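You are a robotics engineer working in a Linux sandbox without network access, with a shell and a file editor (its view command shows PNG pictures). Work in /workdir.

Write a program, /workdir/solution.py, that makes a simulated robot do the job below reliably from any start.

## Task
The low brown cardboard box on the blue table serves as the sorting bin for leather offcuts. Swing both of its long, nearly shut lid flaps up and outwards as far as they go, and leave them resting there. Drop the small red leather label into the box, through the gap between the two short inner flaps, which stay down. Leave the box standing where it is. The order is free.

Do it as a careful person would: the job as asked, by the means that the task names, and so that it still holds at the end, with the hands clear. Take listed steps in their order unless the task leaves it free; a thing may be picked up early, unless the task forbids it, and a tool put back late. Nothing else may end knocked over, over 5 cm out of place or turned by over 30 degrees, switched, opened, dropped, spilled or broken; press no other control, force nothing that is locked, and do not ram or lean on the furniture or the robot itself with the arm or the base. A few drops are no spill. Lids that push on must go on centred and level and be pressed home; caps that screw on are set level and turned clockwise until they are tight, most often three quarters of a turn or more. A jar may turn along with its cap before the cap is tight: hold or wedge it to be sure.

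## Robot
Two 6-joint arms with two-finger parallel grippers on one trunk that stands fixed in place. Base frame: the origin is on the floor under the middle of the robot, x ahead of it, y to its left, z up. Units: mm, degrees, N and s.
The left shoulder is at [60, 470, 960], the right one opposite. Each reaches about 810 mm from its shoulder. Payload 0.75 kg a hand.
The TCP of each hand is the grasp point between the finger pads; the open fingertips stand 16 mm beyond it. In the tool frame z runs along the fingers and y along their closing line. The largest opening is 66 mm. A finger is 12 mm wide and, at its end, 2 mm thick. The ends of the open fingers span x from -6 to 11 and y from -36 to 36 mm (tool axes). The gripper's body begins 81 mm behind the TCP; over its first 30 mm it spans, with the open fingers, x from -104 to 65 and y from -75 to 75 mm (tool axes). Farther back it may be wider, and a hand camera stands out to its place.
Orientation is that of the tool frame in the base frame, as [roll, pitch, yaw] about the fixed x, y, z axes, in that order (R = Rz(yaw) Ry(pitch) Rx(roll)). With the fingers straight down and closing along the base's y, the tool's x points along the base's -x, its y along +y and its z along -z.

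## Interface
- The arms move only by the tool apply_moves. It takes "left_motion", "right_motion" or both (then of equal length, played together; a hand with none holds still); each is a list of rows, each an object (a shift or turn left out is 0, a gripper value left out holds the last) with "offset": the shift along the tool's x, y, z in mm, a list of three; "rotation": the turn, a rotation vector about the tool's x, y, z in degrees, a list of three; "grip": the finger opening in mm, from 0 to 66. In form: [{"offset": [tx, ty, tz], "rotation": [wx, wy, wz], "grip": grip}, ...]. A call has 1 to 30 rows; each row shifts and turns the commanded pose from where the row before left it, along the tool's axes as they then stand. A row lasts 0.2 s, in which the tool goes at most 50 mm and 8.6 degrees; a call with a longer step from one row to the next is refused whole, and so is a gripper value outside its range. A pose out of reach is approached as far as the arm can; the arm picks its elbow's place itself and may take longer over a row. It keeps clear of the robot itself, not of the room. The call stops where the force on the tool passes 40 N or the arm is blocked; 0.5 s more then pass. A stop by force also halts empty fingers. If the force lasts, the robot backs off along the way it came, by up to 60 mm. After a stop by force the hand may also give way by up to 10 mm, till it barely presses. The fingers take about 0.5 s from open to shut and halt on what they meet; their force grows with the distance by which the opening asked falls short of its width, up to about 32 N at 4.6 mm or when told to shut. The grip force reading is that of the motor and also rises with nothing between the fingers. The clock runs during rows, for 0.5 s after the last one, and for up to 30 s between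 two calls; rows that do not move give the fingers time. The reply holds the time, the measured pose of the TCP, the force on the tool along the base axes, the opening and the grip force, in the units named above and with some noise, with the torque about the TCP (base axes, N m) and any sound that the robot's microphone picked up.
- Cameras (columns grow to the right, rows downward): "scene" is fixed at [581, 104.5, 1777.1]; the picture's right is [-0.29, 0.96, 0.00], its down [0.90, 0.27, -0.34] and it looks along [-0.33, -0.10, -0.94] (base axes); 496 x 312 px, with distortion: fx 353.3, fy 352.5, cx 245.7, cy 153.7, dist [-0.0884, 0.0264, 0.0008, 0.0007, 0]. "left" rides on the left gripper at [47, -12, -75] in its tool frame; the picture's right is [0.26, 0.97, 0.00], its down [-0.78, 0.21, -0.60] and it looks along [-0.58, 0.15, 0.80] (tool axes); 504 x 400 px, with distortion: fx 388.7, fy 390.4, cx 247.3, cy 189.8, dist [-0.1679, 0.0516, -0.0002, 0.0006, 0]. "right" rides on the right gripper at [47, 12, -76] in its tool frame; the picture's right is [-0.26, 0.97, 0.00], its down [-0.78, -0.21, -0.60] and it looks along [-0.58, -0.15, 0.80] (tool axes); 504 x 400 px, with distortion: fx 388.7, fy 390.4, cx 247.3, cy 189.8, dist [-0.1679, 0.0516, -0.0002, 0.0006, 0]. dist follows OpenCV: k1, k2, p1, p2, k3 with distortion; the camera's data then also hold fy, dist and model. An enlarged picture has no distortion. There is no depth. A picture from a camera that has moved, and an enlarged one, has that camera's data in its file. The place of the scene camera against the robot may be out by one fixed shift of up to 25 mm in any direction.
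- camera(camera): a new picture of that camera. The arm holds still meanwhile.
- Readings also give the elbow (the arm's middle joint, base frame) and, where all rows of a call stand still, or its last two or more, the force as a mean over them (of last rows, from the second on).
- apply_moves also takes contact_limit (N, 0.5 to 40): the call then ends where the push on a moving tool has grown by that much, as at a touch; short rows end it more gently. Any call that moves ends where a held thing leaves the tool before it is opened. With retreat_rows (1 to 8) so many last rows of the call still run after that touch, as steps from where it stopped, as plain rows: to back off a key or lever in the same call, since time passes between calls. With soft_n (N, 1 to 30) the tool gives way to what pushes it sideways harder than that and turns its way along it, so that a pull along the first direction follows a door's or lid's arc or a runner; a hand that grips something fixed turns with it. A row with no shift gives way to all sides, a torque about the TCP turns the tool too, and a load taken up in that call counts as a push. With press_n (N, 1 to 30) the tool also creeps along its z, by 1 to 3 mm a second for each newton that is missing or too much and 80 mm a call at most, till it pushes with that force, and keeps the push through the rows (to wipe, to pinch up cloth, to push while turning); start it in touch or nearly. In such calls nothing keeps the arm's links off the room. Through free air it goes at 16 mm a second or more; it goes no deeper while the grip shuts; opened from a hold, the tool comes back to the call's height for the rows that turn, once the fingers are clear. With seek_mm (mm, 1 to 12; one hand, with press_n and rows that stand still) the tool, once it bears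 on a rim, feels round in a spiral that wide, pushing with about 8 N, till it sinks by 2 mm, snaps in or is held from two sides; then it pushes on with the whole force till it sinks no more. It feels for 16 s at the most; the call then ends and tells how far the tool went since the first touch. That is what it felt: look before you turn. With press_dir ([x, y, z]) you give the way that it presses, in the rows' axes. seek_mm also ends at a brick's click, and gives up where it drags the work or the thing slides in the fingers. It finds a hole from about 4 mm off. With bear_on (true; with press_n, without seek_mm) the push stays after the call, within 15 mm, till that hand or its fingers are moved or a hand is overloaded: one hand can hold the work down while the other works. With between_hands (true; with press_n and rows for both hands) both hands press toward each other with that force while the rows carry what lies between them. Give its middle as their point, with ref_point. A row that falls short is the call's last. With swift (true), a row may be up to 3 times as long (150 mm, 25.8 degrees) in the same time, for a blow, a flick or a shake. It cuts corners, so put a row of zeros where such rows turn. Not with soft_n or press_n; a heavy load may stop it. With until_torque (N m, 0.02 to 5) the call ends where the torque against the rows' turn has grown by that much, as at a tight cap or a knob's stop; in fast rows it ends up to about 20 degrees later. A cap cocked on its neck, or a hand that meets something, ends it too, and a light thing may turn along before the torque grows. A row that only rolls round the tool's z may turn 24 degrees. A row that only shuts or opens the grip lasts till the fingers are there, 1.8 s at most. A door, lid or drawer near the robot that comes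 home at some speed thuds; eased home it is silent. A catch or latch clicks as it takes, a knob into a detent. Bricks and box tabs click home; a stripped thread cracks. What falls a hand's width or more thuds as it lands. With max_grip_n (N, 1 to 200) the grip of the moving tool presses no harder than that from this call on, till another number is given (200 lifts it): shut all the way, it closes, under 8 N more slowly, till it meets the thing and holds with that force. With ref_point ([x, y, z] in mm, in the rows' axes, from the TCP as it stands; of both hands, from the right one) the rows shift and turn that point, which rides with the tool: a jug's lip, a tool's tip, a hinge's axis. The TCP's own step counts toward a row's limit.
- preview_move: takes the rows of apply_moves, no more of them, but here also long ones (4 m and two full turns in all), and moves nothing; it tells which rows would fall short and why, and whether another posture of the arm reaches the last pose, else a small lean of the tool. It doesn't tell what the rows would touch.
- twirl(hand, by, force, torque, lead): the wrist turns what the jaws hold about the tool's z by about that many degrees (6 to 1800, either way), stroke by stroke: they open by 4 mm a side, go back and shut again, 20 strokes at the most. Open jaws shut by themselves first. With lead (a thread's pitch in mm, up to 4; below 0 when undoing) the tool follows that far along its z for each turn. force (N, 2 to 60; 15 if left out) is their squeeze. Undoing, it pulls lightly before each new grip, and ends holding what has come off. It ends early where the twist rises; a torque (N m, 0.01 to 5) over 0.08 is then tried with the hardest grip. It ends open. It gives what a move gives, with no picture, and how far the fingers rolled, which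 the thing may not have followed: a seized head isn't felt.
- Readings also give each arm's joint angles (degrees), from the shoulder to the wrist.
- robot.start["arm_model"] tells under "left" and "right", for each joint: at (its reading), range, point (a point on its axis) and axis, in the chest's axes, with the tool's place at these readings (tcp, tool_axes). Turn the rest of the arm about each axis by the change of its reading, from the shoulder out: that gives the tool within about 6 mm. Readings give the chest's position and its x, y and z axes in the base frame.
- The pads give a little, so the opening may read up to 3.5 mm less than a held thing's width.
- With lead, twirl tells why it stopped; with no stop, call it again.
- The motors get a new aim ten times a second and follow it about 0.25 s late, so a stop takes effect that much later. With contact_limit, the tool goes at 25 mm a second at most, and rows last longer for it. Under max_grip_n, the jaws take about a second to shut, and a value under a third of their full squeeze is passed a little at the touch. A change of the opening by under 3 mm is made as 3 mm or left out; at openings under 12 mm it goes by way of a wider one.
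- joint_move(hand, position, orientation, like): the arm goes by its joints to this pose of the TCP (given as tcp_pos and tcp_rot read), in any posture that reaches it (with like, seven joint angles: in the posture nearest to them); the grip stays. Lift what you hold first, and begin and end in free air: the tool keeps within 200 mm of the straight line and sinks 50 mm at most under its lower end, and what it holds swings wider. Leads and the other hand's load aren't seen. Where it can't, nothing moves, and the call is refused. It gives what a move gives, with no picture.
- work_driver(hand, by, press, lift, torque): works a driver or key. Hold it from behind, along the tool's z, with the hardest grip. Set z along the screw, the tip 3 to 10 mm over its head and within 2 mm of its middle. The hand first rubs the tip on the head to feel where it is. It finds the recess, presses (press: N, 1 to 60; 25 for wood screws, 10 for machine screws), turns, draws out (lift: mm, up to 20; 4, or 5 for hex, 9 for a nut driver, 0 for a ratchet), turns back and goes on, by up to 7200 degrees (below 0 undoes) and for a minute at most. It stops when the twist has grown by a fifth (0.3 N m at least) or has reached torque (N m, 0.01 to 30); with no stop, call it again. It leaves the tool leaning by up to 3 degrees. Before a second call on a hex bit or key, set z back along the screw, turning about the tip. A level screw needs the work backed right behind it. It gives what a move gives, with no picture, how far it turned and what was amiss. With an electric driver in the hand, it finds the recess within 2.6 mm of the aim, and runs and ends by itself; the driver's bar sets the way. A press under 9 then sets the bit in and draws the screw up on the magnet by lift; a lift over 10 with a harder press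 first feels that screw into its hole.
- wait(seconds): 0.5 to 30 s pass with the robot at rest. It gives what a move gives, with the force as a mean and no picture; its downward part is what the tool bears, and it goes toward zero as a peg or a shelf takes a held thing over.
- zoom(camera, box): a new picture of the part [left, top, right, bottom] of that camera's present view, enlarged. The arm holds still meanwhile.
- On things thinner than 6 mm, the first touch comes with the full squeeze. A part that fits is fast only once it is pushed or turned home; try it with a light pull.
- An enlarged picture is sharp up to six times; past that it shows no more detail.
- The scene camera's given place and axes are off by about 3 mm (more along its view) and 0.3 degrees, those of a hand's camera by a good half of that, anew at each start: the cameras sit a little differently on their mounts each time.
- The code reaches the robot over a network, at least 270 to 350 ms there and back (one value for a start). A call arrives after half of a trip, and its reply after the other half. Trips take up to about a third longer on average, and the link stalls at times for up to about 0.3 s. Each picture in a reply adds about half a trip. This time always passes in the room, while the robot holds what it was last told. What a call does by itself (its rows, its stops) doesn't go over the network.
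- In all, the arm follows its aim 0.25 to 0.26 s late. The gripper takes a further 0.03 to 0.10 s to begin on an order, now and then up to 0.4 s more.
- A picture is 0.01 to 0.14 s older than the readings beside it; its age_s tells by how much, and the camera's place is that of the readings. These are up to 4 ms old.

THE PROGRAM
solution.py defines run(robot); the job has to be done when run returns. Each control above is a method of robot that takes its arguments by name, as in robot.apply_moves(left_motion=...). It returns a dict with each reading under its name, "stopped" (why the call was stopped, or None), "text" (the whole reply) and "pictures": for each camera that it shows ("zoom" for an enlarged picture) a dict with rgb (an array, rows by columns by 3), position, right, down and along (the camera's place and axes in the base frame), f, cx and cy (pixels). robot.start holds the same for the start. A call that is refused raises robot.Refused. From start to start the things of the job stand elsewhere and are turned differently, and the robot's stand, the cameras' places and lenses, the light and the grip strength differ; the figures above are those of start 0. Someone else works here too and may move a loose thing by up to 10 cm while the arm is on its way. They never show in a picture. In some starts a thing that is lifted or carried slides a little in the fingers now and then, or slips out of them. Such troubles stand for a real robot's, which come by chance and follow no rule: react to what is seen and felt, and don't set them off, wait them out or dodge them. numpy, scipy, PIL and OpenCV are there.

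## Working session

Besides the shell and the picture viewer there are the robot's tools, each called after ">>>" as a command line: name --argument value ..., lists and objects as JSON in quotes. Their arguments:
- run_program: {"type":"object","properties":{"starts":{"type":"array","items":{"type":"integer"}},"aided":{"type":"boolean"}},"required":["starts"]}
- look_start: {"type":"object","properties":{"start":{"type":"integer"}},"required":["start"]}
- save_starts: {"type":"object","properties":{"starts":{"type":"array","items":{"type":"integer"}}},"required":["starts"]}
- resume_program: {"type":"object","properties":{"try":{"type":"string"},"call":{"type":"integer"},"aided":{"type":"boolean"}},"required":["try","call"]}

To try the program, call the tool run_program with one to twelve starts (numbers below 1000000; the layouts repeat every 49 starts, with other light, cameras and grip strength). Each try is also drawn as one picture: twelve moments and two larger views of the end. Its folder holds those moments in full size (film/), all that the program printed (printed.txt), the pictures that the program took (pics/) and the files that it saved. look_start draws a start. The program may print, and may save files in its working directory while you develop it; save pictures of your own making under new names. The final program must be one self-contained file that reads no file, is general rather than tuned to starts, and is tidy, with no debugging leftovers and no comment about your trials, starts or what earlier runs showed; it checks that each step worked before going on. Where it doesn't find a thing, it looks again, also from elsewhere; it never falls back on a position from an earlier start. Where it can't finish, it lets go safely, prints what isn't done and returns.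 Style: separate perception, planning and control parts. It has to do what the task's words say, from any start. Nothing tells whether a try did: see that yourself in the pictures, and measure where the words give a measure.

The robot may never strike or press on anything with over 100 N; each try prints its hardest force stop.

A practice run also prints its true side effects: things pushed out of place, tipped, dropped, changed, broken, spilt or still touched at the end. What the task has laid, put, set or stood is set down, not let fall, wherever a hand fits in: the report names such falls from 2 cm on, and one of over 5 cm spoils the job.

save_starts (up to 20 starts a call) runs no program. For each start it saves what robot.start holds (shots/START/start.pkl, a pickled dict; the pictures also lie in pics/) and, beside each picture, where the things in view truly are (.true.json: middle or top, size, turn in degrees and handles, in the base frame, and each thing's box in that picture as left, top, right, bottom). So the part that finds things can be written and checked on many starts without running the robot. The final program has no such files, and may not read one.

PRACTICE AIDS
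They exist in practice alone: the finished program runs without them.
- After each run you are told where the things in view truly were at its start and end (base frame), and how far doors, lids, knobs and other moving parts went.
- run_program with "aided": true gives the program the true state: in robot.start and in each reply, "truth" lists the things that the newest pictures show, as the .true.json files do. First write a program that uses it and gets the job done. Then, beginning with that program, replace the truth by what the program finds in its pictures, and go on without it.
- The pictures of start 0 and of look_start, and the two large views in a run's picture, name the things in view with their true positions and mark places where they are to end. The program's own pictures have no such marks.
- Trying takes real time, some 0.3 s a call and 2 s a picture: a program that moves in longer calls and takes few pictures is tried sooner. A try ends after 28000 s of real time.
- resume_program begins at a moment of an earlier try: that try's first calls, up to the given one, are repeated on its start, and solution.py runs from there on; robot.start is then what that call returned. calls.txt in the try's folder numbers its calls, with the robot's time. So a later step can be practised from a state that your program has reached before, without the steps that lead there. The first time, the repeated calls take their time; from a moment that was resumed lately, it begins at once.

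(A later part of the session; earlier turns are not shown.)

```bash
cd /workdir && ls -la . src && cat src/a_head.py src/b_see.py
```

```text
.:
total 156
drwxr-xr-x  8 agent agent  4096 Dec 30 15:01 .
drwxr-xr-x 22 root  root   4096 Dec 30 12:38 ..
-rw-r--r--  1 agent agent  2093 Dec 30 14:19 dev.py
-rw-r--r--  1 agent agent   402 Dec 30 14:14 mont.py
drwxr-xr-x  2 agent agent  4096 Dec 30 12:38 pics
-rw-r--r--  1 agent agent   534 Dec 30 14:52 pics.py
-rw-r--r--  1 agent agent  1856 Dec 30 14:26 reach.py
drwxr-xr-x 12 agent agent  4096 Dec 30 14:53 runs
drwxr-xr-x 62 agent agent  4096 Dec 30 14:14 shots
-rw-r--r--  1 agent agent 45301 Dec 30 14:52 solution.py
-rw-r--r--  1 agent agent  1128 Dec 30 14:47 spy.py
drwxr-xr-x  2 agent agent  4096 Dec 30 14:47 src
drwxr-xr-x  3 agent agent  4096 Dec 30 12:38 start0
-rw-r--r--  1 agent agent   887 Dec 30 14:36 t_close.py
-rw-r--r--  1 agent agent  1884 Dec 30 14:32 t_col.py
-rw-r--r--  1 agent agent  2467 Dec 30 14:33 t_dims.py
-rw-r--r--  1 agent agent  1485 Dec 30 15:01 t_drift.py
-rw-r--r--  1 agent agent   625 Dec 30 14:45 t_lab.py
-rw-r--r--  1 agent agent  2174 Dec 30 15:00 t_lag.py
-rw-r--r--  1 agent agent  1452 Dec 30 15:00 t_lag2.py
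-rw-r--r--  1 agent agent  1399 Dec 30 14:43 t_plan.py
-rw-r--r--  1 agent agent  1902 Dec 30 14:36 t_scene.py
-rw-r--r--  1 agent agent   962 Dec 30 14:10 tab.py
drwxr-xr-x  2 agent agent  4096 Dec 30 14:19 tmp
-rw-r--r--  1 agent agent   721 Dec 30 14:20 x1.py
-rw-r--r--  1 agent agent  1474 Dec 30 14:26 x2.py
-rw-r--r--  1 agent agent  3967 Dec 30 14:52 x3.py
-rw-r--r--  1 agent agent  3702 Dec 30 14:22 xlib.py

src:
total 56
drwxr-xr-x 2 agent agent  4096 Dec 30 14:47 .
drwxr-xr-x 8 agent agent  4096 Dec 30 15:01 ..
-rw-r--r-- 1 agent agent  6232 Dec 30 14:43 a_head.py
-rw-r--r-- 1 agent agent 13882 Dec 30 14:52 b_see.py
-rw-r--r-- 1 agent agent 13377 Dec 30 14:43 c_plan.py
-rw-r--r-- 1 agent agent  6715 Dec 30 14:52 d_ctl.py
"""Open both long flaps of the cardboard box and drop the red label into it.

Parts, in order: geometry, perception, planning, control, the job.
Units are mm, degrees and N, in the base frame unless a name says otherwise.
"""
import itertools
from dataclasses import dataclass, replace

import cv2
import numpy as np
from numpy.lib.stride_tricks import sliding_window_view
from scipy.spatial.transform import Rotation

# ============================================================================
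# Geometry
# ============================================================================

LEFT, RIGHT = 1, -1                     # sides of the box and of the robot: the sign of y
NAME = {LEFT: "left", RIGHT: "right"}

BOX_HALF = np.array([154.0, 124.0, 47.0])
DECK = 94.0                             # top of the short inner flaps over the table
GAP_HALF = 30.0                         # half the gap between the inner flaps
HINGE_Y, HINGE_Z = 123.0, 98.0          # the long flaps' hinges, in the box's frame
FLAP_HALF = np.array([151.3, 1.5, 61.0])
FLAP_AJAR, FLAP_STOP = -60.0, 60.0      # flap angles count outwards from upright
LABEL_HALF = np.array([27.0, 18.0, 1.5])


def turn(axis, degrees):
    """Matrices of turns about the x, y or z axis."""
    k = "xyz".index(axis)
    i, j, a = (k + 1) % 3, (k + 2) % 3, np.radians(degrees)
    rot = np.zeros(np.shape(a) + (3, 3))
    rot[..., k, k], rot[..., i, i], rot[..., j, j] = 1, np.cos(a), np.cos(a)
    rot[..., j, i], rot[..., i, j] = np.sin(a), -np.sin(a)
    return rot


def matrix(rotvec):
    return Rotation.from_rotvec(rotvec, degrees=True).as_matrix()


def rotvec(rot):
    return Rotation.from_matrix(rot).as_rotvec(degrees=True)


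def unit(v):
    return v / np.maximum(np.linalg.norm(v, axis=-1, keepdims=True), 1e-9)


def vector(*parts):
    return np.stack(np.broadcast_arrays(*parts), axis=-1).astype(float)


@dataclass
class Pose:
    """A place of the tool with its axes as columns, or an array of such."""
    position: np.ndarray
    axes: np.ndarray

    @classmethod
    def putting(cls, tool_point, target, axes):
        """The pose with these axes that puts a point of the tool at the target."""
        return cls(target - axes @ tool_point, axes)

    def __getitem__(self, index):
        return Pose(self.position[index], self.axes[index])

    def at(self, local):
        return self.position + self.axes @ np.asarray(local, float)

    def moved(self, shift):
        return Pose(self.position + shift, self.axes)

    def advanced(self, local):
        return Pose(self.at(local), self.axes)


@dataclass
class Block:
    """A cuboid: its middle, its axes as columns, and half its size along each."""
    centre: np.ndarray
    axes: np.ndarray
    half: np.ndarray

    def distance(self, points):
        """Distance of points from the surface; negative inside."""
        over = np.abs((points - self.centre) @ self.axes) - self.half
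        return np.linalg.norm(np.maximum(over, 0), axis=-1) + np.minimum(over.max(axis=-1), 0)

    def entry(self, origin, rays):
        """For each ray, the multiple of it at which it enters the block; inf if it misses."""
        start, way = (origin - self.centre) @ self.axes, rays @ self.axes
        way = np.where(np.abs(way) < 1e-9, 1e-9, way)
        a, b = (-self.half - start) / way, (self.half - start) / way
        near, far = np.minimum(a, b).max(axis=-1), np.maximum(a, b).min(axis=-1)
        return np.where((near <= far) & (far > 0), near, np.inf)


@dataclass
class Thing:
    """Something that stands level: the middle of its underside, and its turn about z."""
    foot: np.ndarray
    yaw: float

    @property
    def axes(self):
        return turn("z", self.yaw)

    def at(self, local):
        return self.foot + np.asarray(local, float) @ self.axes.T

    def local(self, point):
        return (np.asarray(point) - self.foot) @ self.axes

    def values(self):
        return np.r_[self.foot, self.yaw]

    def moved(self, shift):
        return replace(self, foot=self.foot + shift)


@dataclass
class Label(Thing):
    @classmethod
    def of(cls, values):
        return cls(np.array(values[:3]), values[3])

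    def blocks(self):
        return [Block(self.at([0, 0, LABEL_HALF[2]]), self.axes, LABEL_HALF)]

    def rims(self):
        return np.zeros((3, 0, 3))


@dataclass
class Box(Thing):
    """The box's x runs along its hinges; flaps holds the angle of each long flap by side."""
    flaps: dict

    @classmethod
    def of(cls, values):
        return cls(np.array(values[:3]), values[3], {LEFT: values[4], RIGHT: values[5]})

    def values(self):
        return np.r_[self.foot, self.yaw, self.flaps[LEFT], self.flaps[RIGHT]]

    def with_flap(self, side, angle):
        return replace(self, flaps={**self.flaps, side: angle})

    def flap_point(self, side, x, radius, angle):
        """Points given by their place along a flap's hinge and by polar coordinates about it."""
        a = np.radians(angle)
        return self.at(vector(x, side * (HINGE_Y + radius * np.sin(a)), HINGE_Z + radius * np.cos(a)))

    def flap_block(self, side):
        angle = self.flaps[side]
        return Block(self.flap_point(side, 0, FLAP_HALF[2], angle),
                     self.axes @ turn("x", -side * angle), FLAP_HALF)

    def body_block(self):
        return Block(self.at([0, 0, BOX_HALF[2]]), self.axes, BOX_HALF)

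    def blocks(self):
        return [self.body_block(), self.flap_block(LEFT), self.flap_block(RIGHT)]

    def rims(self):
        """Edges of lit faces that show within the outline: points, directions, outward normals."""
        t, (x, y, _) = np.linspace(-0.95, 0.95, 30)[:, None], self.axes.T
        lines = [(self.at([s * GAP_HALF, 0, DECK]), y * BOX_HALF[1], -s * x) for s in (1, -1)]
        for side in (LEFT, RIGHT):
            flap = self.flap_block(side)
            length, thickness, width = (flap.axes * flap.half).T
            face = flap.centre + side * thickness
            lines += [(face + width, length, unit(width)), (face - length, width, -x)]
        return np.concatenate([np.broadcast_arrays(middle + t * half, unit(half), out)
                               for middle, half, out in lines], axis=1)


# ============================================================================
# Perception
# ============================================================================

def ramp(x, low, high):
    return np.clip((x - low) / (high - low), 0, 1)


class Picture:
    """A picture with its camera. The camera's error is taken as a turn about pivot."""

    def __init__(self, data, pivot=None):
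        self.rgb = np.asarray(data["rgb"], np.float32)
        self.position = np.array(data["position"], float)
        self.axes = Rotation.from_matrix(np.column_stack([data[k] for k in ("right", "down", "along")])).as_matrix()
        self.pivot = self.position if pivot is None else pivot
        self.focal = np.array([data["f"], data.get("fy", data["f"])])
        self.middle = np.array([data["cx"], data["cy"]])
        self.dist = np.array(data.get("dist", np.zeros(5)), float)
        self.size = np.array(self.rgb.shape[1::-1])

    def camera(self, error):
        """Place and axes of the camera, given its error as a rotation vector."""
        rot = matrix(error)
        return self.pivot + rot @ (self.position - self.pivot), rot @ self.axes

    def project(self, points, error=np.zeros(3)):
        """Pixels of points; those behind or far beside the camera land far outside."""
        position, axes = self.camera(error)
        seen = (np.atleast_2d(points) - position) @ axes
        x, y = (seen[:, :2] / np.maximum(seen[:, 2:], 1e-3)).T
        k1, k2, p1, p2, k3 = self.dist
        r2 = np.minimum(x * x + y * y, 1.5)
        gain = 1 + r2 * (k1 + r2 * (k2 + r2 * k3))
        x, y = np.clip(x, -9, 9), np.clip(y, -9, 9)
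        bent = np.c_[x * gain + 2 * p1 * x * y + p2 * (r2 + 2 * x * x),
                     y * gain + 2 * p2 * x * y + p1 * (r2 + 2 * y * y)]
        return self.middle + self.focal * bent

    def rays(self, pixels, error=np.zeros(3)):
        """The camera's place and the directions in which it sees these pixels."""
        position, axes = self.camera(error)
        flat = ((np.atleast_2d(pixels) - self.middle) / self.focal).reshape(-1, 1, 2)
        flat = cv2.undistortPoints(flat, np.eye(3), self.dist).reshape(-1, 2)
        return position, np.c_[flat, np.ones(len(flat))] @ axes.T

    def on_level(self, pixels, height, error=np.zeros(3)):
        position, rays = self.rays(pixels, error)
        return position + rays * ((height - position[2]) / np.minimum(rays[:, 2:], -1e-3))

    def shows(self, pixels, border=0):
        return np.all((pixels >= border) & (pixels <= self.size - 1 - border), axis=-1)

    def evidence(self, kind):
        """Per pixel +1 where it has the colour of this kind of thing, -1 where it has another,
        0 where it is as dark as the robot; and a linear colour signal to locate edges in."""
        r, g, b = cv2.split(cv2.GaussianBlur(self.rgb, (0, 0), 0.8))
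        total = r + g + b + 15
        warm, rosy = (r - b) / total, (r - 2 * g + b) / (2 * total)
        known = np.maximum(ramp(total, 170, 230), ramp(np.abs(r - b), 12, 22))
        is_red = ramp(rosy, 0.04, 0.07) * ramp(warm, 0.02, 0.08)
        if kind is Label:
            return (2 * is_red - 1) * known, self.rgb[..., 0] - self.rgb[..., 1]
        burnt = ramp(r, 240, 250)
        brown = np.maximum(ramp(rosy, -0.05, -0.03), burnt)
        usual = warm[(warm > 0.05) & (brown > 0.5) & (total > 200)]
        least = np.clip(0.5 * np.median(usual), 0.035, 0.075) if usual.size else 0.05
        is_card = brown * ramp(warm - least * (1 - 0.5 * burnt), -0.02, 0.02)
        return (2 * is_card - 1) * known * (1 - is_red), self.rgb[..., 0] - self.rgb[..., 2]


def sample(image, pixels):
    """Image values at pixels (an array of rows of points); 0 outside the image."""
    if pixels.size == 0:
        return np.zeros(pixels.shape[:2])
    return cv2.remap(image, pixels.astype(np.float32), None, cv2.INTER_LINEAR, borderValue=0)


def edge_samples(half, spacing):
    """Points on the twelve edges of a cuboid, clear of its corners, and their edges' axes."""
    points, along = [], []
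    for axis in range(3):
        if half[axis] > 2 * spacing:
            span = half[axis] - max(spacing / 2, 4.5)
            for t, a, b in itertools.product(np.linspace(-span, span, int(2 * span / spacing) + 1), (-1, 1), (-1, 1)):
                points.append(np.roll([t, a * half[(axis + 1) % 3], b * half[(axis + 2) % 3]], axis))
                along.append(np.eye(3)[axis])
    return np.array(points), np.array(along)


@dataclass
class Fit:
    thing: Thing
    error: np.ndarray       # of the camera's axes, as a rotation vector
    spread: np.ndarray      # standard deviations of the thing's values and of the error
    count: int              # of the points on the thing's edges that lie on an edge in the picture
    support: float          # their share of those that are in plain view


class OutlineFit:
    """Fits a thing's edges to a picture. The state is the thing's values followed by the
    camera's error; sigma tells for each how far it may be from the guess."""

    TICKS = np.arange(-12, 13)

    def __init__(self, picture, guess, error, sigma):
        self.picture, self.kind = picture, type(guess)
        self.prior, self.sigma = np.r_[guess.values(), error], np.array(sigma, float)
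        self.evidence, self.signal = picture.evidence(self.kind)
        self.light = cv2.GaussianBlur(picture.rgb.mean(axis=2), (0, 0), 0.7)
        spacing = 1.5 if self.kind is Label else 7.0
        self.samples = [edge_samples(block.half, spacing) for block in guess.blocks()]

    def points(self, state):
        """All sample points: those of the blocks' edges, then those of the rims."""
        thing = self.kind.of(state)
        edges = [b.centre + p @ b.axes.T for b, (p, _) in zip(thing.blocks(), self.samples)]
        return np.vstack(edges + [thing.rims()[0]])

    def lines(self, state, index, along, outward):
        """Indices, pixels and outward normals in the picture of these sample points."""
        points = self.points(state)[index]
        pixels, ahead, beside = (self.picture.project(points + d, state[-3:]) for d in (0, along, outward))
        normals = unit(ahead - pixels)[:, ::-1] * [1, -1]
        return index, pixels, normals * np.sign(np.sum(normals * (beside - pixels), axis=1))[:, None]

    def outline(self, state):
        """Search lines at the points that have the background on one side."""
        blocks, eye = self.kind.of(state).blocks(), self.picture.camera(state[-3:])[0]
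        along = np.vstack([a @ b.axes.T for b, (_, a) in zip(blocks, self.samples)])
        rays = self.points(state)[:len(along)] - eye
        aside = 0.05 * unit(np.cross(rays, along))
        free = [np.all([np.isinf(b.entry(eye, rays + s * d * aside)) for b in blocks for d in (1, 120)], axis=0)
                for s in (1, -1)]
        index = np.flatnonzero(free[0] != free[1])
        return self.lines(state, index, along[index], (aside * np.where(free[0], 1, -1)[:, None])[index])

    def rims(self, state):
        """Search lines at the rim points in view that have more of the thing behind them."""
        thing, eye = self.kind.of(state), self.picture.camera(state[-3:])[0]
        points, along, outward = thing.rims()
        inside, beyond = (np.min([b.entry(eye, points + d * outward - eye) for b in thing.blocks()], axis=0)
                          for d in (-3, 8))
        index = np.flatnonzero((np.abs(inside - 1) < 1e-3) & (beyond > 0.999) & np.isfinite(beyond))
        first = sum(len(p) for p, _ in self.samples)
        return self.lines(state, first + index, along[index], outward[index])

    def profiles(self, image, pixels, normals, step):
        return sample(image, pixels[:, None] + normals[:, None] * (self.TICKS * step)[None, :, None])

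    def steepest(self, profiles, best):
        """Where the profiles fall, near the ticks best + 4."""
        near = best[:, None] + np.arange(1, 8)
        fall = np.maximum(-np.diff(np.take_along_axis(profiles, near, axis=1), axis=1), 0) ** 2 + 1e-6
        return np.sum(fall * (self.TICKS[near[:, 1:]] - 0.5), axis=1) / fall.sum(axis=1)

    def colour_edges(self, pixels, normals, step):
        """Offsets along the normals to the nearest edges of the thing's colour, where there
        is one, and where the picture could have shown one."""
        window = sliding_window_view(self.profiles(self.evidence, pixels, normals, step), 9, axis=1)
        inner, outer = window[..., :4].mean(axis=2), -window[..., 5:].mean(axis=2)
        best = np.argmax(inner + outer - 0.02 * np.abs(self.TICKS[4:-4]), axis=1)
        found = np.minimum(inner, outer)[np.arange(len(best)), best] > 0.45
        offsets = step * self.steepest(self.profiles(self.signal, pixels, normals, step), best)
        open_view = (np.abs(window[:, 8, :3]).mean(axis=1) > 0.6) & (np.abs(window[:, 8, 6:]).mean(axis=1) > 0.6)
        return offsets, found, open_view

    def shade_edges(self, pixels, normals, step):
        """The same for edges where a face of the thing's colour drops into shade."""
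        light = self.profiles(self.light, pixels, normals, step)
        evidence = self.profiles(self.evidence, pixels, normals, step)
        window = sliding_window_view(light, 9, axis=1)
        drop = window[..., 2:4].mean(axis=2) - window[..., 5:7].mean(axis=2)
        best = np.argmax(drop * (1 - 0.04 * np.abs(self.TICKS[4:-4])), axis=1)
        rows, shown = np.arange(len(best)), self.picture.shows(pixels, 8 * step)
        found = (drop[rows, best] > 0.12 * window[rows, best, 1] + 2) & (evidence[rows, best] > 0.5)
        return step * self.steepest(light, best), found & shown, (evidence[:, 8] > 0.5) & shown

    def match(self, state, step, with_rims=True):
        """For all search lines: their points' indices, their normals, and what is found on them."""
        index, pixels, normals = self.outline(state)
        matches = [(index, normals, *self.colour_edges(pixels, normals, step))]
        if with_rims:
            index, pixels, normals = self.rims(state)
            matches.append((index, normals, *self.shade_edges(pixels, normals, step)))
        return map(np.concatenate, zip(*matches))

    def contrast(self, state, shifts, width):
        """How well the outline, shifted by each of these pixel offsets, parts the colours."""
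        _, pixels, normals = self.outline(state)
        inner, outer = (sample(self.evidence, shifts[:, None] + pixels + s * width * normals) for s in (-1, 1))
        return np.sum(np.minimum(inner, -outer), axis=1)

    def step(self, state, index, normals, offsets, scale):
        """One robust Gauss-Newton step; returns the new state and its information matrix."""
        def across(x):
            return np.sum(self.picture.project(self.points(x)[index], x[-3:]) * normals, axis=1)
        base = across(state)
        slope = np.column_stack([(across(state + 0.01 * e) - base) / 0.01 for e in np.eye(len(state))])
        change = np.zeros(len(state))
        for width in (4 * scale, 2 * scale, scale, scale):
            weight = 0.15 / scale ** 2 / (1 + ((offsets - slope @ change) / (1.5 * width)) ** 2) ** 2
            information = slope.T @ (slope * weight[:, None]) + np.diag(self.sigma ** -2)
            pull = slope.T @ (weight * offsets) + (self.prior - state) / self.sigma ** 2
            change = np.linalg.solve(information, pull)
        return state + change, information

    def slide(self, state, reach):
        """The state that moves the outline, within reach pixels, to where it fits best."""
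        ticks = np.arange(-reach, reach + 1, 4.0)
        shifts = np.array(list(itertools.product(ticks, ticks)))
        shift = shifts[np.argmax(sum(self.contrast(state, shifts, w) for w in (4, 10, 16)))]
        index, pixels, normals = self.outline(state)
        shown = self.picture.shows(pixels + shift)
        index, goals, normals = index[shown], pixels[shown] + shift, normals[shown]
        for scale in (reach, 4.0):
            now = self.picture.project(self.points(state)[index], state[-3:])
            state, _ = self.step(state, index, normals, np.sum(normals * (goals - now), axis=1), scale)
        return state

    def solve(self, reach=0):
        """Refine the guess, after a search over reach pixels either way."""
        state = self.prior
        in_view = self.picture.shows(self.outline(state)[1]).sum() > 40
        if reach and in_view:
            state = self.slide(state, reach)
        for step in (4, 4, 3, 2, 2, 1, 1, 1) if in_view else (6, 5, 4, 3, 2, 2, 1, 1):
            index, normals, offsets, found, open_view = self.match(state, step, step <= 2 or not in_view)
            if found.sum() < 8:
                return Fit(self.kind.of(self.prior), self.prior[-3:], self.sigma, 0, 0.0)
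            state, information = self.step(state, index[found], normals[found], offsets[found], 0.7 * step ** 1.5)
        good = found & (np.abs(offsets) < 2.0)
        return Fit(self.kind.of(state), state[-3:], np.sqrt(np.diag(np.linalg.inv(information))),
                   good.sum(), good.sum() / max((good | open_view).sum(), 1))


def blobs(picture, kind, least=12):
    """Pixel sets with the colour of this kind of thing, the largest first."""
    mask = (picture.evidence(kind)[0] > 0.3).astype(np.uint8)
    count, marks, stats, _ = cv2.connectedComponentsWithStats(mask)
    order = sorted(range(1, count), key=lambda i: -stats[i, cv2.CC_STAT_AREA])
    return [np.argwhere(marks == i)[:, ::-1].astype(float) for i in order if stats[i, cv2.CC_STAT_AREA] >= least]


def footprint(points):
    """Middle, long side, short side and the long side's direction of the rectangle round points."""
    middle, (a, b), angle = cv2.minAreaRect(points[:, :2].astype(np.float32))
    return np.array(middle), max(a, b), min(a, b), ((angle if a >= b else angle + 90) + 90) % 180 - 90
```

```bash
cd /workdir && cat src/c_plan.py src/d_ctl.py
```

```text
# ============================================================================
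# Planning
# ============================================================================

DOWN = np.diag([-1.0, 1.0, -1.0])       # fingers down, closing along y
TIP = 16.0                              # the fingertips stand so far beyond the TCP
TIP_HALF = 5.5                          # half the width of a fingertip
OPEN = 66.0
HOOK_RADIUS = 97.0                      # the finger that swings a flap keeps so far from its hinge


class Kinematics:
    """An arm with a turntable, two parallel joints and a ball wrist, elbow up."""

    def __init__(self, side, model, chest):
        points, self.side = np.array(model["point"]), side
        upper, heading = points[3] - points[1], np.cross(model["axis"][1], [0, 0, 1])
        self.shoulder = np.array(chest) + points[1]
        self.upper, self.fore, self.hand = np.linalg.norm([upper, points[5] - points[3], model["tcp"] - points[5]], axis=1)
        self.crook = np.degrees(np.arctan2(upper @ heading, upper[2])) - model["at"][1]
        self.low, self.high = np.array(model["range"])[[0, 1, 3, 4, 5, 6]].T
        self.low[[2, 4]] = self.crook + 14, 8       # clear of the stretched elbow and wrist

    def forward(self, joints):
        """The tool's poses and the elbow's places."""
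        q1, q2, q3, q4, q5, q6 = np.moveaxis(joints, -1, 0)
        elbow = self.shoulder + self.upper * (turn("z", q1) @ turn("y", q2 + self.crook))[..., 2]
        forearm = turn("z", q1) @ turn("y", q2 + q3)
        axes = forearm @ turn("z", q4) @ turn("y", q5) @ turn("z", q6)
        return Pose(elbow + self.fore * forearm[..., 2] + self.hand * axes[..., 2], axes), elbow

    def inverse(self, pose):
        """Joint angles for poses; the elbow comes out stretched where they are out of reach."""
        x, y, z = np.moveaxis(pose.at([0, 0, -self.hand]) - self.shoulder, -1, 0)
        cosine = (x * x + y * y + z * z - self.upper ** 2 - self.fore ** 2) / (2 * self.upper * self.fore)
        bend = np.arccos(np.clip(cosine, -1, 1))
        lead = np.arctan2(self.fore * np.sin(bend), self.upper + self.fore * np.cos(bend))
        q1 = np.degrees(np.arctan2(y, x))
        q2, q3 = np.degrees(np.arctan2(np.hypot(x, y), z) - lead) - self.crook, np.degrees(bend) + self.crook
        m = turn("y", -q2 - q3) @ turn("z", -q1) @ pose.axes
        wrist = (np.arctan2(m[..., 1, 2], m[..., 0, 2]), np.arccos(np.clip(m[..., 2, 2], -1, 1)),
                 np.arctan2(m[..., 2, 1], -m[..., 2, 0]))
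        return vector(q1, q2, q3, *np.degrees(wrist))

    def margin(self, joints):
        """Degrees that the joint nearest to its limit has left."""
        return np.minimum(joints - self.low, self.high - joints).min(axis=-1)

    def body_spheres(self):
        """Spheres (x, y, z, radius in the tool's axes) round the rail, cameras and wrist."""
        rail = [(x, y, -96, 15) for x in (-20, 20) for y in (-60, -30, 0, 30, 60)]
        cameras = [(52, -12 * self.side, -81, 14), (45, -12 * self.side, -105, 16), (-82, 10, -105, 24),
                   (-82, -10, -105, 24), (-55, 0, -125, 25)]
        return np.array(rail + cameras + [(0, 0, z, 36) for z in (-130, -165, -200)], float)

    def line_of_sight(self):
        """The direction, in the tool's axes, in which the hand camera sees the fingertips."""
        return unit(np.array([-47.0, 12.0 * self.side, 76.0 + TIP]))


def finger_spheres(gap, fingers=(1, -1), start=0):
    """Spheres along the edges of the fingers, from start mm behind their tips on."""
    return np.array([(edge * (TIP_HALF + 0.19 * d), finger * (gap / 2 + 1 + 0.27 * d), TIP - d, 1 + 0.13 * d)
                     for d in (1, 10, 20, 32, 45, 60, 78) if d >= start for finger in fingers for edge in (1, -1)])


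def clearance(pose, spheres, blocks, floor=-np.inf):
    """Least distance of the tool's spheres from the blocks and from the level floor."""
    centres = pose.position[..., None, :] + spheres[:, :3] @ np.swapaxes(pose.axes, -1, -2)
    distances = np.min([centres[..., 2] - floor] + [b.distance(centres) for b in blocks], axis=0)
    return (distances - spheres[:, 3]).min(axis=-1)


def short(value, wanted):
    return np.maximum(wanted - value, 0)


def combinations(*choices):
    return np.array(list(itertools.product(*choices)), float).T


def plan_transit(kin, start, goal, box):
    """Joint waypoints from start to goal, over the box and whatever stands on the table."""
    spheres = np.vstack([kin.body_spheres(), finger_spheres(OPEN)])
    share = np.linspace(0, 1, 16)[:, None]

    def room(path):
        joints = np.vstack([a + share * (b - a) for a, b in zip(path, path[1:])])
        return clearance(kin.forward(joints)[0], spheres, box.blocks()).min()

    wanted = min(room([start, start]) - 3, room([goal, goal]) - 3, 45)
    paths = []
    for first, last in sorted(itertools.product((0, 6, 12, 20, 30), repeat=2), key=sum):
        high = [start - [0, first, 0, 0, 0, 0], goal - [0, last, 0, 0, 0, 0]]
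        tips = kin.forward(high[0] + share * (high[1] - high[0]))[0].at([0, 0, TIP])
        low = tips[:, 2].min() < box.foot[2] + 180 and np.linalg.norm(tips[0] - tips[-1]) > 150
        paths.append([start, *high, goal])
        if not low and room(paths[-1]) >= wanted:
            return np.array(paths[-1])
    return np.array(max(paths, key=room))


@dataclass
class Swing:
    """A way to swing a flap: the open hand straddles its edge, and one finger pushes from the inside.
    The hand leans towards the flap's side and pitches forwards; both change along the swing."""
    side: int
    place: float            # along the hinge
    first_lean: float
    first_pitch: float
    last_lean: float
    last_pitch: float

    def pose(self, box, tip, angle):
        share = np.clip((angle - FLAP_AJAR) / (FLAP_STOP - FLAP_AJAR), 0, 1)
        lean = self.first_lean + share * (self.last_lean - self.first_lean)
        pitch = self.first_pitch + share * (self.last_pitch - self.first_pitch)
        axes = box.axes @ turn("x", self.side * lean) @ turn("y", -pitch) @ DOWN
        return Pose.putting(np.array([TIP_HALF / 2, -self.side * OPEN / 2, TIP]), tip, axes)

    def on_arc(self, box, angle, radius=HOOK_RADIUS):
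        return self.pose(box, box.flap_point(self.side, self.place, radius, angle), angle)

    def entering(self, box, depth):
        """The pose with the fingertip this far past the flap's edge, on its way in."""
        angle = box.flaps[self.side]
        edge, other = (box.flap_point(s, self.place, 2 * FLAP_HALF[2], box.flaps[s]) for s in (self.side, -self.side))
        inwards = box.axes @ turn("x", -self.side * angle) @ [0, -self.side, 0]
        slit = np.linalg.norm(other - edge, axis=-1, keepdims=True)
        beside = np.where(slit < 45, (other - edge) / 2, 15 * unit(inwards - [0, self.side * 0.8, 0] @ box.axes.T))
        slant = np.minimum(self.first_lean + 13, -angle - 5)
        way = box.axes @ turn("x", self.side * slant) @ [0, 0, -1.0]
        return self.pose(box, edge + beside + depth * way, angle)

    def watching(self, box, kin, distance):
        """The pose from which the hand camera overlooks the box before the finger goes in."""
        return self.entering(box, -45).advanced(-distance * kin.line_of_sight())

    def leaving(self, box):
        """The pose in which the hand is clear of the open flap."""
        return self.on_arc(box, FLAP_STOP - 25).advanced([0, 0, -40]).moved([0, 0, 25])


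def plan_swing(kin, box, side):
    """The cost of the best way for this arm to swing a flap, and that way."""
    options = combinations((-40, -65, -90, -115), (10, 20, 30, 40), (0, 10, 20, 30, 40),
                           (-30, -10, 10, 25, 40, 52, 64), (0, 15, 30, 45))
    swing, start = Swing(side, *options), box.flaps[side]
    angles = np.linspace(min(start, FLAP_STOP - 20), FLAP_STOP + 4, 8)
    steps = [(swing.watching(box, kin, 120), start), (swing.entering(box, -45), start), (swing.entering(box, 25), start)]
    steps += [(swing.on_arc(box, a), a) for a in angles] + [(swing.leaving(box), FLAP_STOP)]
    spheres = np.vstack([kin.body_spheres(), finger_spheres(OPEN, (side,))])
    joints = np.array([kin.inverse(pose) for pose, _ in steps])
    margin = kin.margin(joints).min(axis=0)
    room = np.min([clearance(pose, spheres, box.with_flap(side, a).blocks()) for pose, a in steps], axis=0)
    twist = np.abs(np.diff(joints[1:-1], axis=0)).max(axis=(0, 2))
    cost = (short(margin, 20) ** 2 / 10 + short(room, 22) + np.abs(swing.first_lean - 24) / 3 + swing.first_pitch / 4
            + np.abs(swing.place + 55) / 15 + np.abs(swing.last_lean - 20) / 15 + swing.last_pitch / 15 + twist / 5)
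    cost[(margin < 3) | (room < 8)] = np.inf
    best = np.argmin(cost)
    return cost[best], Swing(side, *options[:, best]), margin[best], room[best]


@dataclass
class Grasp:
    """A way to pinch the label's edges: the hand's turn against it and its lean about the closing line."""
    heading: float
    lean: float

    @property
    def width(self):
        return 2 * np.where(self.heading % 180 == 0, LABEL_HALF[1], LABEL_HALF[0])

    @property
    def opening(self):
        return np.minimum(self.width + 18, OPEN)

    def pose(self, label):
        """The pose with the lowest part of the fingertips on the ground beside the label."""
        axes = turn("z", label.yaw + self.heading) @ turn("y", -self.lean) @ DOWN
        a = np.radians(self.lean)
        ahead = np.clip(self.lean / 25, -1, 1) * (TIP_HALF - 1.5)
        middle = label.foot + vector(0, 0, TIP_HALF * np.abs(np.sin(a)) - ahead * np.sin(a))
        return Pose(middle - (axes @ vector(ahead, 0, TIP)[..., None])[..., 0], axes)

    def hovering(self, label, kin, height):
        """A pose on the way down to the label, with the label in the hand camera's view."""
        pose = self.pose(label)
        return pose.advanced(-max(height - 12, 0) * kin.line_of_sight()).moved([0, 0, min(height, 12)])

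    def held(self, label):
        """The label as a block in the tool's frame."""
        pose, block = self.pose(label), label.blocks()[0]
        return Block((block.centre - pose.position) @ pose.axes, pose.axes.T @ block.axes, block.half)


def plan_grasp(kin, box, label):
    """The cost of the best grasp on the label, and that grasp."""
    options = combinations((0, 90, 180, 270), np.arange(-40, 41, 5))
    grasp = Grasp(*options)
    poses = [grasp.hovering(label, kin, h) for h in (0, 12, 45, 80, 120)]
    margin = np.min([kin.margin(kin.inverse(p)) for p in poses], axis=0)
    fingers = finger_spheres(OPEN, start=20)
    room = np.min([np.minimum(clearance(p, kin.body_spheres(), box.blocks(), label.foot[2]),
                              clearance(p, fingers, box.blocks()) + 8) for p in poses], axis=0)
    cost = short(margin, 20) ** 2 / 10 + short(room, 25) ** 2 / 5 + np.abs(grasp.lean) + (grasp.width > 40) * 12
    cost[(margin < 3) | (room < 6)] = np.inf
    best = np.argmin(cost)
    return cost[best], Grasp(*options[:, best]), margin[best], room[best]


@dataclass
class Release:
    """Where to let go: the tool's axes and the held label's middle, in the box's frame."""
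    axes: np.ndarray
    spot: np.ndarray
    held: Block

    def pose(self, box):
        return Pose.putting(self.held.centre, box.at(self.spot), box.axes @ self.axes)

    def hovering(self, box, height):
        return self.pose(box).advanced([0, 0, -height / 2]).moved([0, 0, height / 2])


def plan_release(kin, box, held, gap):
    """The cost of the best pose from which the held label falls through the gap, and that pose."""
    lean, pitch, roll = combinations(np.arange(-20, 71, 10), np.arange(-10, 61, 10), np.arange(0, 360, 10))
    axes = turn("x", lean) @ turn("y", -pitch) @ DOWN @ turn("z", roll)
    spare = GAP_HALF - np.abs(axes @ held.axes)[:, 0] @ held.half
    axes, spare = axes[spare > 7], spare[spare > 7]
    index, y, height = combinations(range(len(axes)), np.arange(-80, 81, 20), (10, 16, 24, 34, 46, 60))
    axes, spare = axes[index.astype(int)], spare[index.astype(int)]
    release = Release(axes, vector(0, y, DECK + height), held)
    margin = np.min([kin.margin(kin.inverse(release.hovering(box, h))) for h in (0, 60)], axis=0)
    keep = margin > 3
    if not keep.any():
        return np.inf, None, 0, 0
    release, margin, spare = Release(axes[keep], release.spot[keep], held), margin[keep], spare[keep]
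    pose, (_, y, z) = release.pose(box), release.spot.T
    room = np.minimum(clearance(pose, kin.body_spheres(), box.blocks()),
                      np.minimum(clearance(pose, finger_spheres(gap + 12), box.blocks()[1:]),
                                 clearance(pose, finger_spheres(gap + 12), box.blocks()[:1]) + 14))
    for side in (LEFT, RIGHT):
        if box.flaps[side] < 0:
            room = np.minimum(room, side * (box.local(box.flap_point(side, 0, 2 * FLAP_HALF[2], box.flaps[side]))[1] - y) - 25)
    view = np.degrees(np.arccos(-(pose.axes @ kin.line_of_sight())[:, 2]))
    cost = (short(margin, 20) ** 2 / 10 + short(room, 22) ** 2 / 5 + (z - DECK) / 2 + 2 * short(spare, 13)
            + np.abs(y) / 20 + np.maximum(view - 30, 0) / 4)
    cost[room < 8] = np.inf
    best = np.argmin(cost)
    return cost[best], Release(release.axes[best], release.spot[best], held), margin[best], room[best], spare[best], view[best]


# ============================================================================
# Control
# ============================================================================

class Setback(Exception):
    """A step did not work; the job looks again and carries on."""


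class Arm:
    """One arm with its hand camera. Poses given to it are true ones, in the frame that
    the hand camera's last fit has set up."""

    USUAL_LAG = np.array([[-0.2, -0.45, -0.45, -0.5, -0.5, -0.4], [0.2, 1.4, 0.65, 0.5, 0.5, 0.4]])

    def __init__(self, robot, side):
        self.robot, self.side, self.name = robot, side, NAME[side]
        self.kin = Kinematics(side, robot.start["arm_model"][self.name], robot.start["chest position"])
        self.take(robot.start)
        self.command = self.reading
        self.lag = self.USUAL_LAG.copy()    # of each joint behind its command, as its angle grows and falls
        self.error = np.zeros(3)            # turns the tool's axes as read into the true ones
        self.shift = np.zeros(3)            # from the scene camera's frame into this arm's

    def take(self, reply):
        axes = Rotation.from_euler("xyz", reply[f"{self.name}_tcp_rot"], degrees=True).as_matrix()
        self.reading = Pose(np.array(reply[f"{self.name}_tcp_pos"], float), axes)
        self.joints = self.kin.inverse(self.reading)
        self.gap = reply[f"{self.name}_finger_gap"]

    @property
    def pose(self):
        return Pose(self.reading.position, matrix(self.error) @ self.reading.axes)

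    def joints_for(self, pose):
        joints = self.kin.inverse(Pose(pose.position, matrix(-self.error) @ pose.axes))
        return np.clip(joints, self.kin.low - [0, 0, 6, 0, 4, 0], self.kin.high - 1.5)

    def picture(self):
        return Picture(self.robot.camera(camera=self.name)["pictures"][self.name], self.reading.position)

    def send(self, rows, **options):
        for first in range(0, len(rows), 30):
            reply = self.robot.apply_moves(**{f"{self.name}_motion": rows[first:first + 30]}, **options)
            self.take(reply)
            if reply["stopped"] or "out of reach" in reply["text"]:
                self.reset_command()
                raise Setback(f"the {self.name} arm stopped early: {reply['stopped'] or 'out of reach'}")

    def reset_command(self):
        """Make the commanded pose known again after a call that ended early."""
        self.command = self.reading
        angles = Rotation.from_matrix(self.reading.axes).as_euler("xyz", degrees=True)
        try:
            self.take(self.robot.joint_move(hand=self.name, position=self.reading.position.tolist(),
                                            orientation=angles.tolist()))
        except self.robot.Refused:
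            pass

    def rows_to(self, aim):
        """Rows that take the command to this pose."""
        shift, spin = aim.position - self.command.position, rotvec(self.command.axes.T @ aim.axes)
        count = int(max(np.linalg.norm(shift) / 45, np.linalg.norm(spin) / 8)) + 1
        rows = [{"offset": (shift @ self.command.axes @ matrix(spin * k / count) / count).tolist(),
                 "rotation": (spin / count).tolist()} for k in range(count)]
        self.command = aim
        return rows

    def lag_scale(self, joints):
        """The shoulder lags the more, the farther out it lifts the hand."""
        scale = np.ones((2, 6))
        radius = np.linalg.norm((self.kin.forward(joints)[0].position - self.kin.shoulder)[:2])
        scale[1, 1] = max(radius - 140, 150) / 310
        return scale

    def follow(self, waypoints, pace=30.0, grip=None, free=True):
        """Go through joint waypoints at about pace mm a row, leading each joint by its lag.
        A move through free air also tells what the lags are."""
        joints, rows = self.joints, []
        lag = joints - self.kin.inverse(self.command)
        for goal in waypoints:
            ends = self.kin.forward(np.array([joints, goal]))[0]
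            length = max(np.linalg.norm(np.diff(ends.position, axis=0)), 5 * np.abs(goal - joints).max())
            for step in np.linspace(joints, goal, int(length / pace) + 2)[1:]:
                limits = self.lag * self.lag_scale(step)
                lag, joints = np.clip(lag - 15 * (step - joints), *limits), step
                rows += self.rows_to(self.kin.forward(np.minimum(joints - lag, self.kin.high - 0.5))[0])
        if grip is not None:
            rows[0]["grip"] = float(grip)
        self.send(rows)
        if free:
            found = (self.joints - self.kin.inverse(self.command)) / self.lag_scale(joints)
            self.lag = np.clip(np.where(lag == limits, found, self.lag), self.USUAL_LAG - 0.9, self.USUAL_LAG + 0.9)
            self.lag = np.sort(self.lag, axis=0)

    def miss(self, pose):
        """How far the fingertips are from where this pose has them."""
        return np.linalg.norm(self.pose.at([0, 0, TIP]) - pose.at([0, 0, TIP]))

    def move(self, *poses, within=np.inf, **options):
        """Go straight through the poses, and close in on the last one to within so many mm."""
        waypoints, last = [], self.pose
        for pose in poses:
            shift, spin = pose.position - last.position, rotvec(pose.axes @ last.axes.T)
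            for share in np.linspace(0, 1, int(np.linalg.norm(shift) / 30) + 2)[1:]:
                waypoints.append(self.joints_for(Pose(last.position + share * shift, matrix(share * spin) @ last.axes)))
            last = pose
        self.follow(waypoints, **options)
        for _ in range(3):
            if self.miss(last) > within:
                self.follow(waypoints[-1:], pace=10)

    def travel(self, pose, box, **options):
        """Go to a pose by a way that clears the box."""
        self.follow(plan_transit(self.kin, self.joints, self.joints_for(pose), box)[1:], **options)

    def touch_down(self, deepest):
        """Sink in short steps till the fingertips stand on something, then take the weight off them."""
        for _ in range(int(deepest / 3)):
            before = self.reading.position[2]
            self.send(self.rows_to(self.command.moved([0, 0, -3.0])))
            if before - self.reading.position[2] < 0.7:
                self.send(self.rows_to(self.reading))
                return
        raise Setback("the fingertips met nothing to stand on")

    def grip(self, opening, **options):
        """Open or shut the fingers, and wait till they are at rest."""
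        for _ in range(4):
            before = self.gap
            self.send([{"grip": float(opening)}] + [{"offset": [0.0, 0.0, 0.0]}] * 2, **options)
            if abs(self.gap - before) < 0.6 or abs(self.gap - opening) < 1.5:
                return
```

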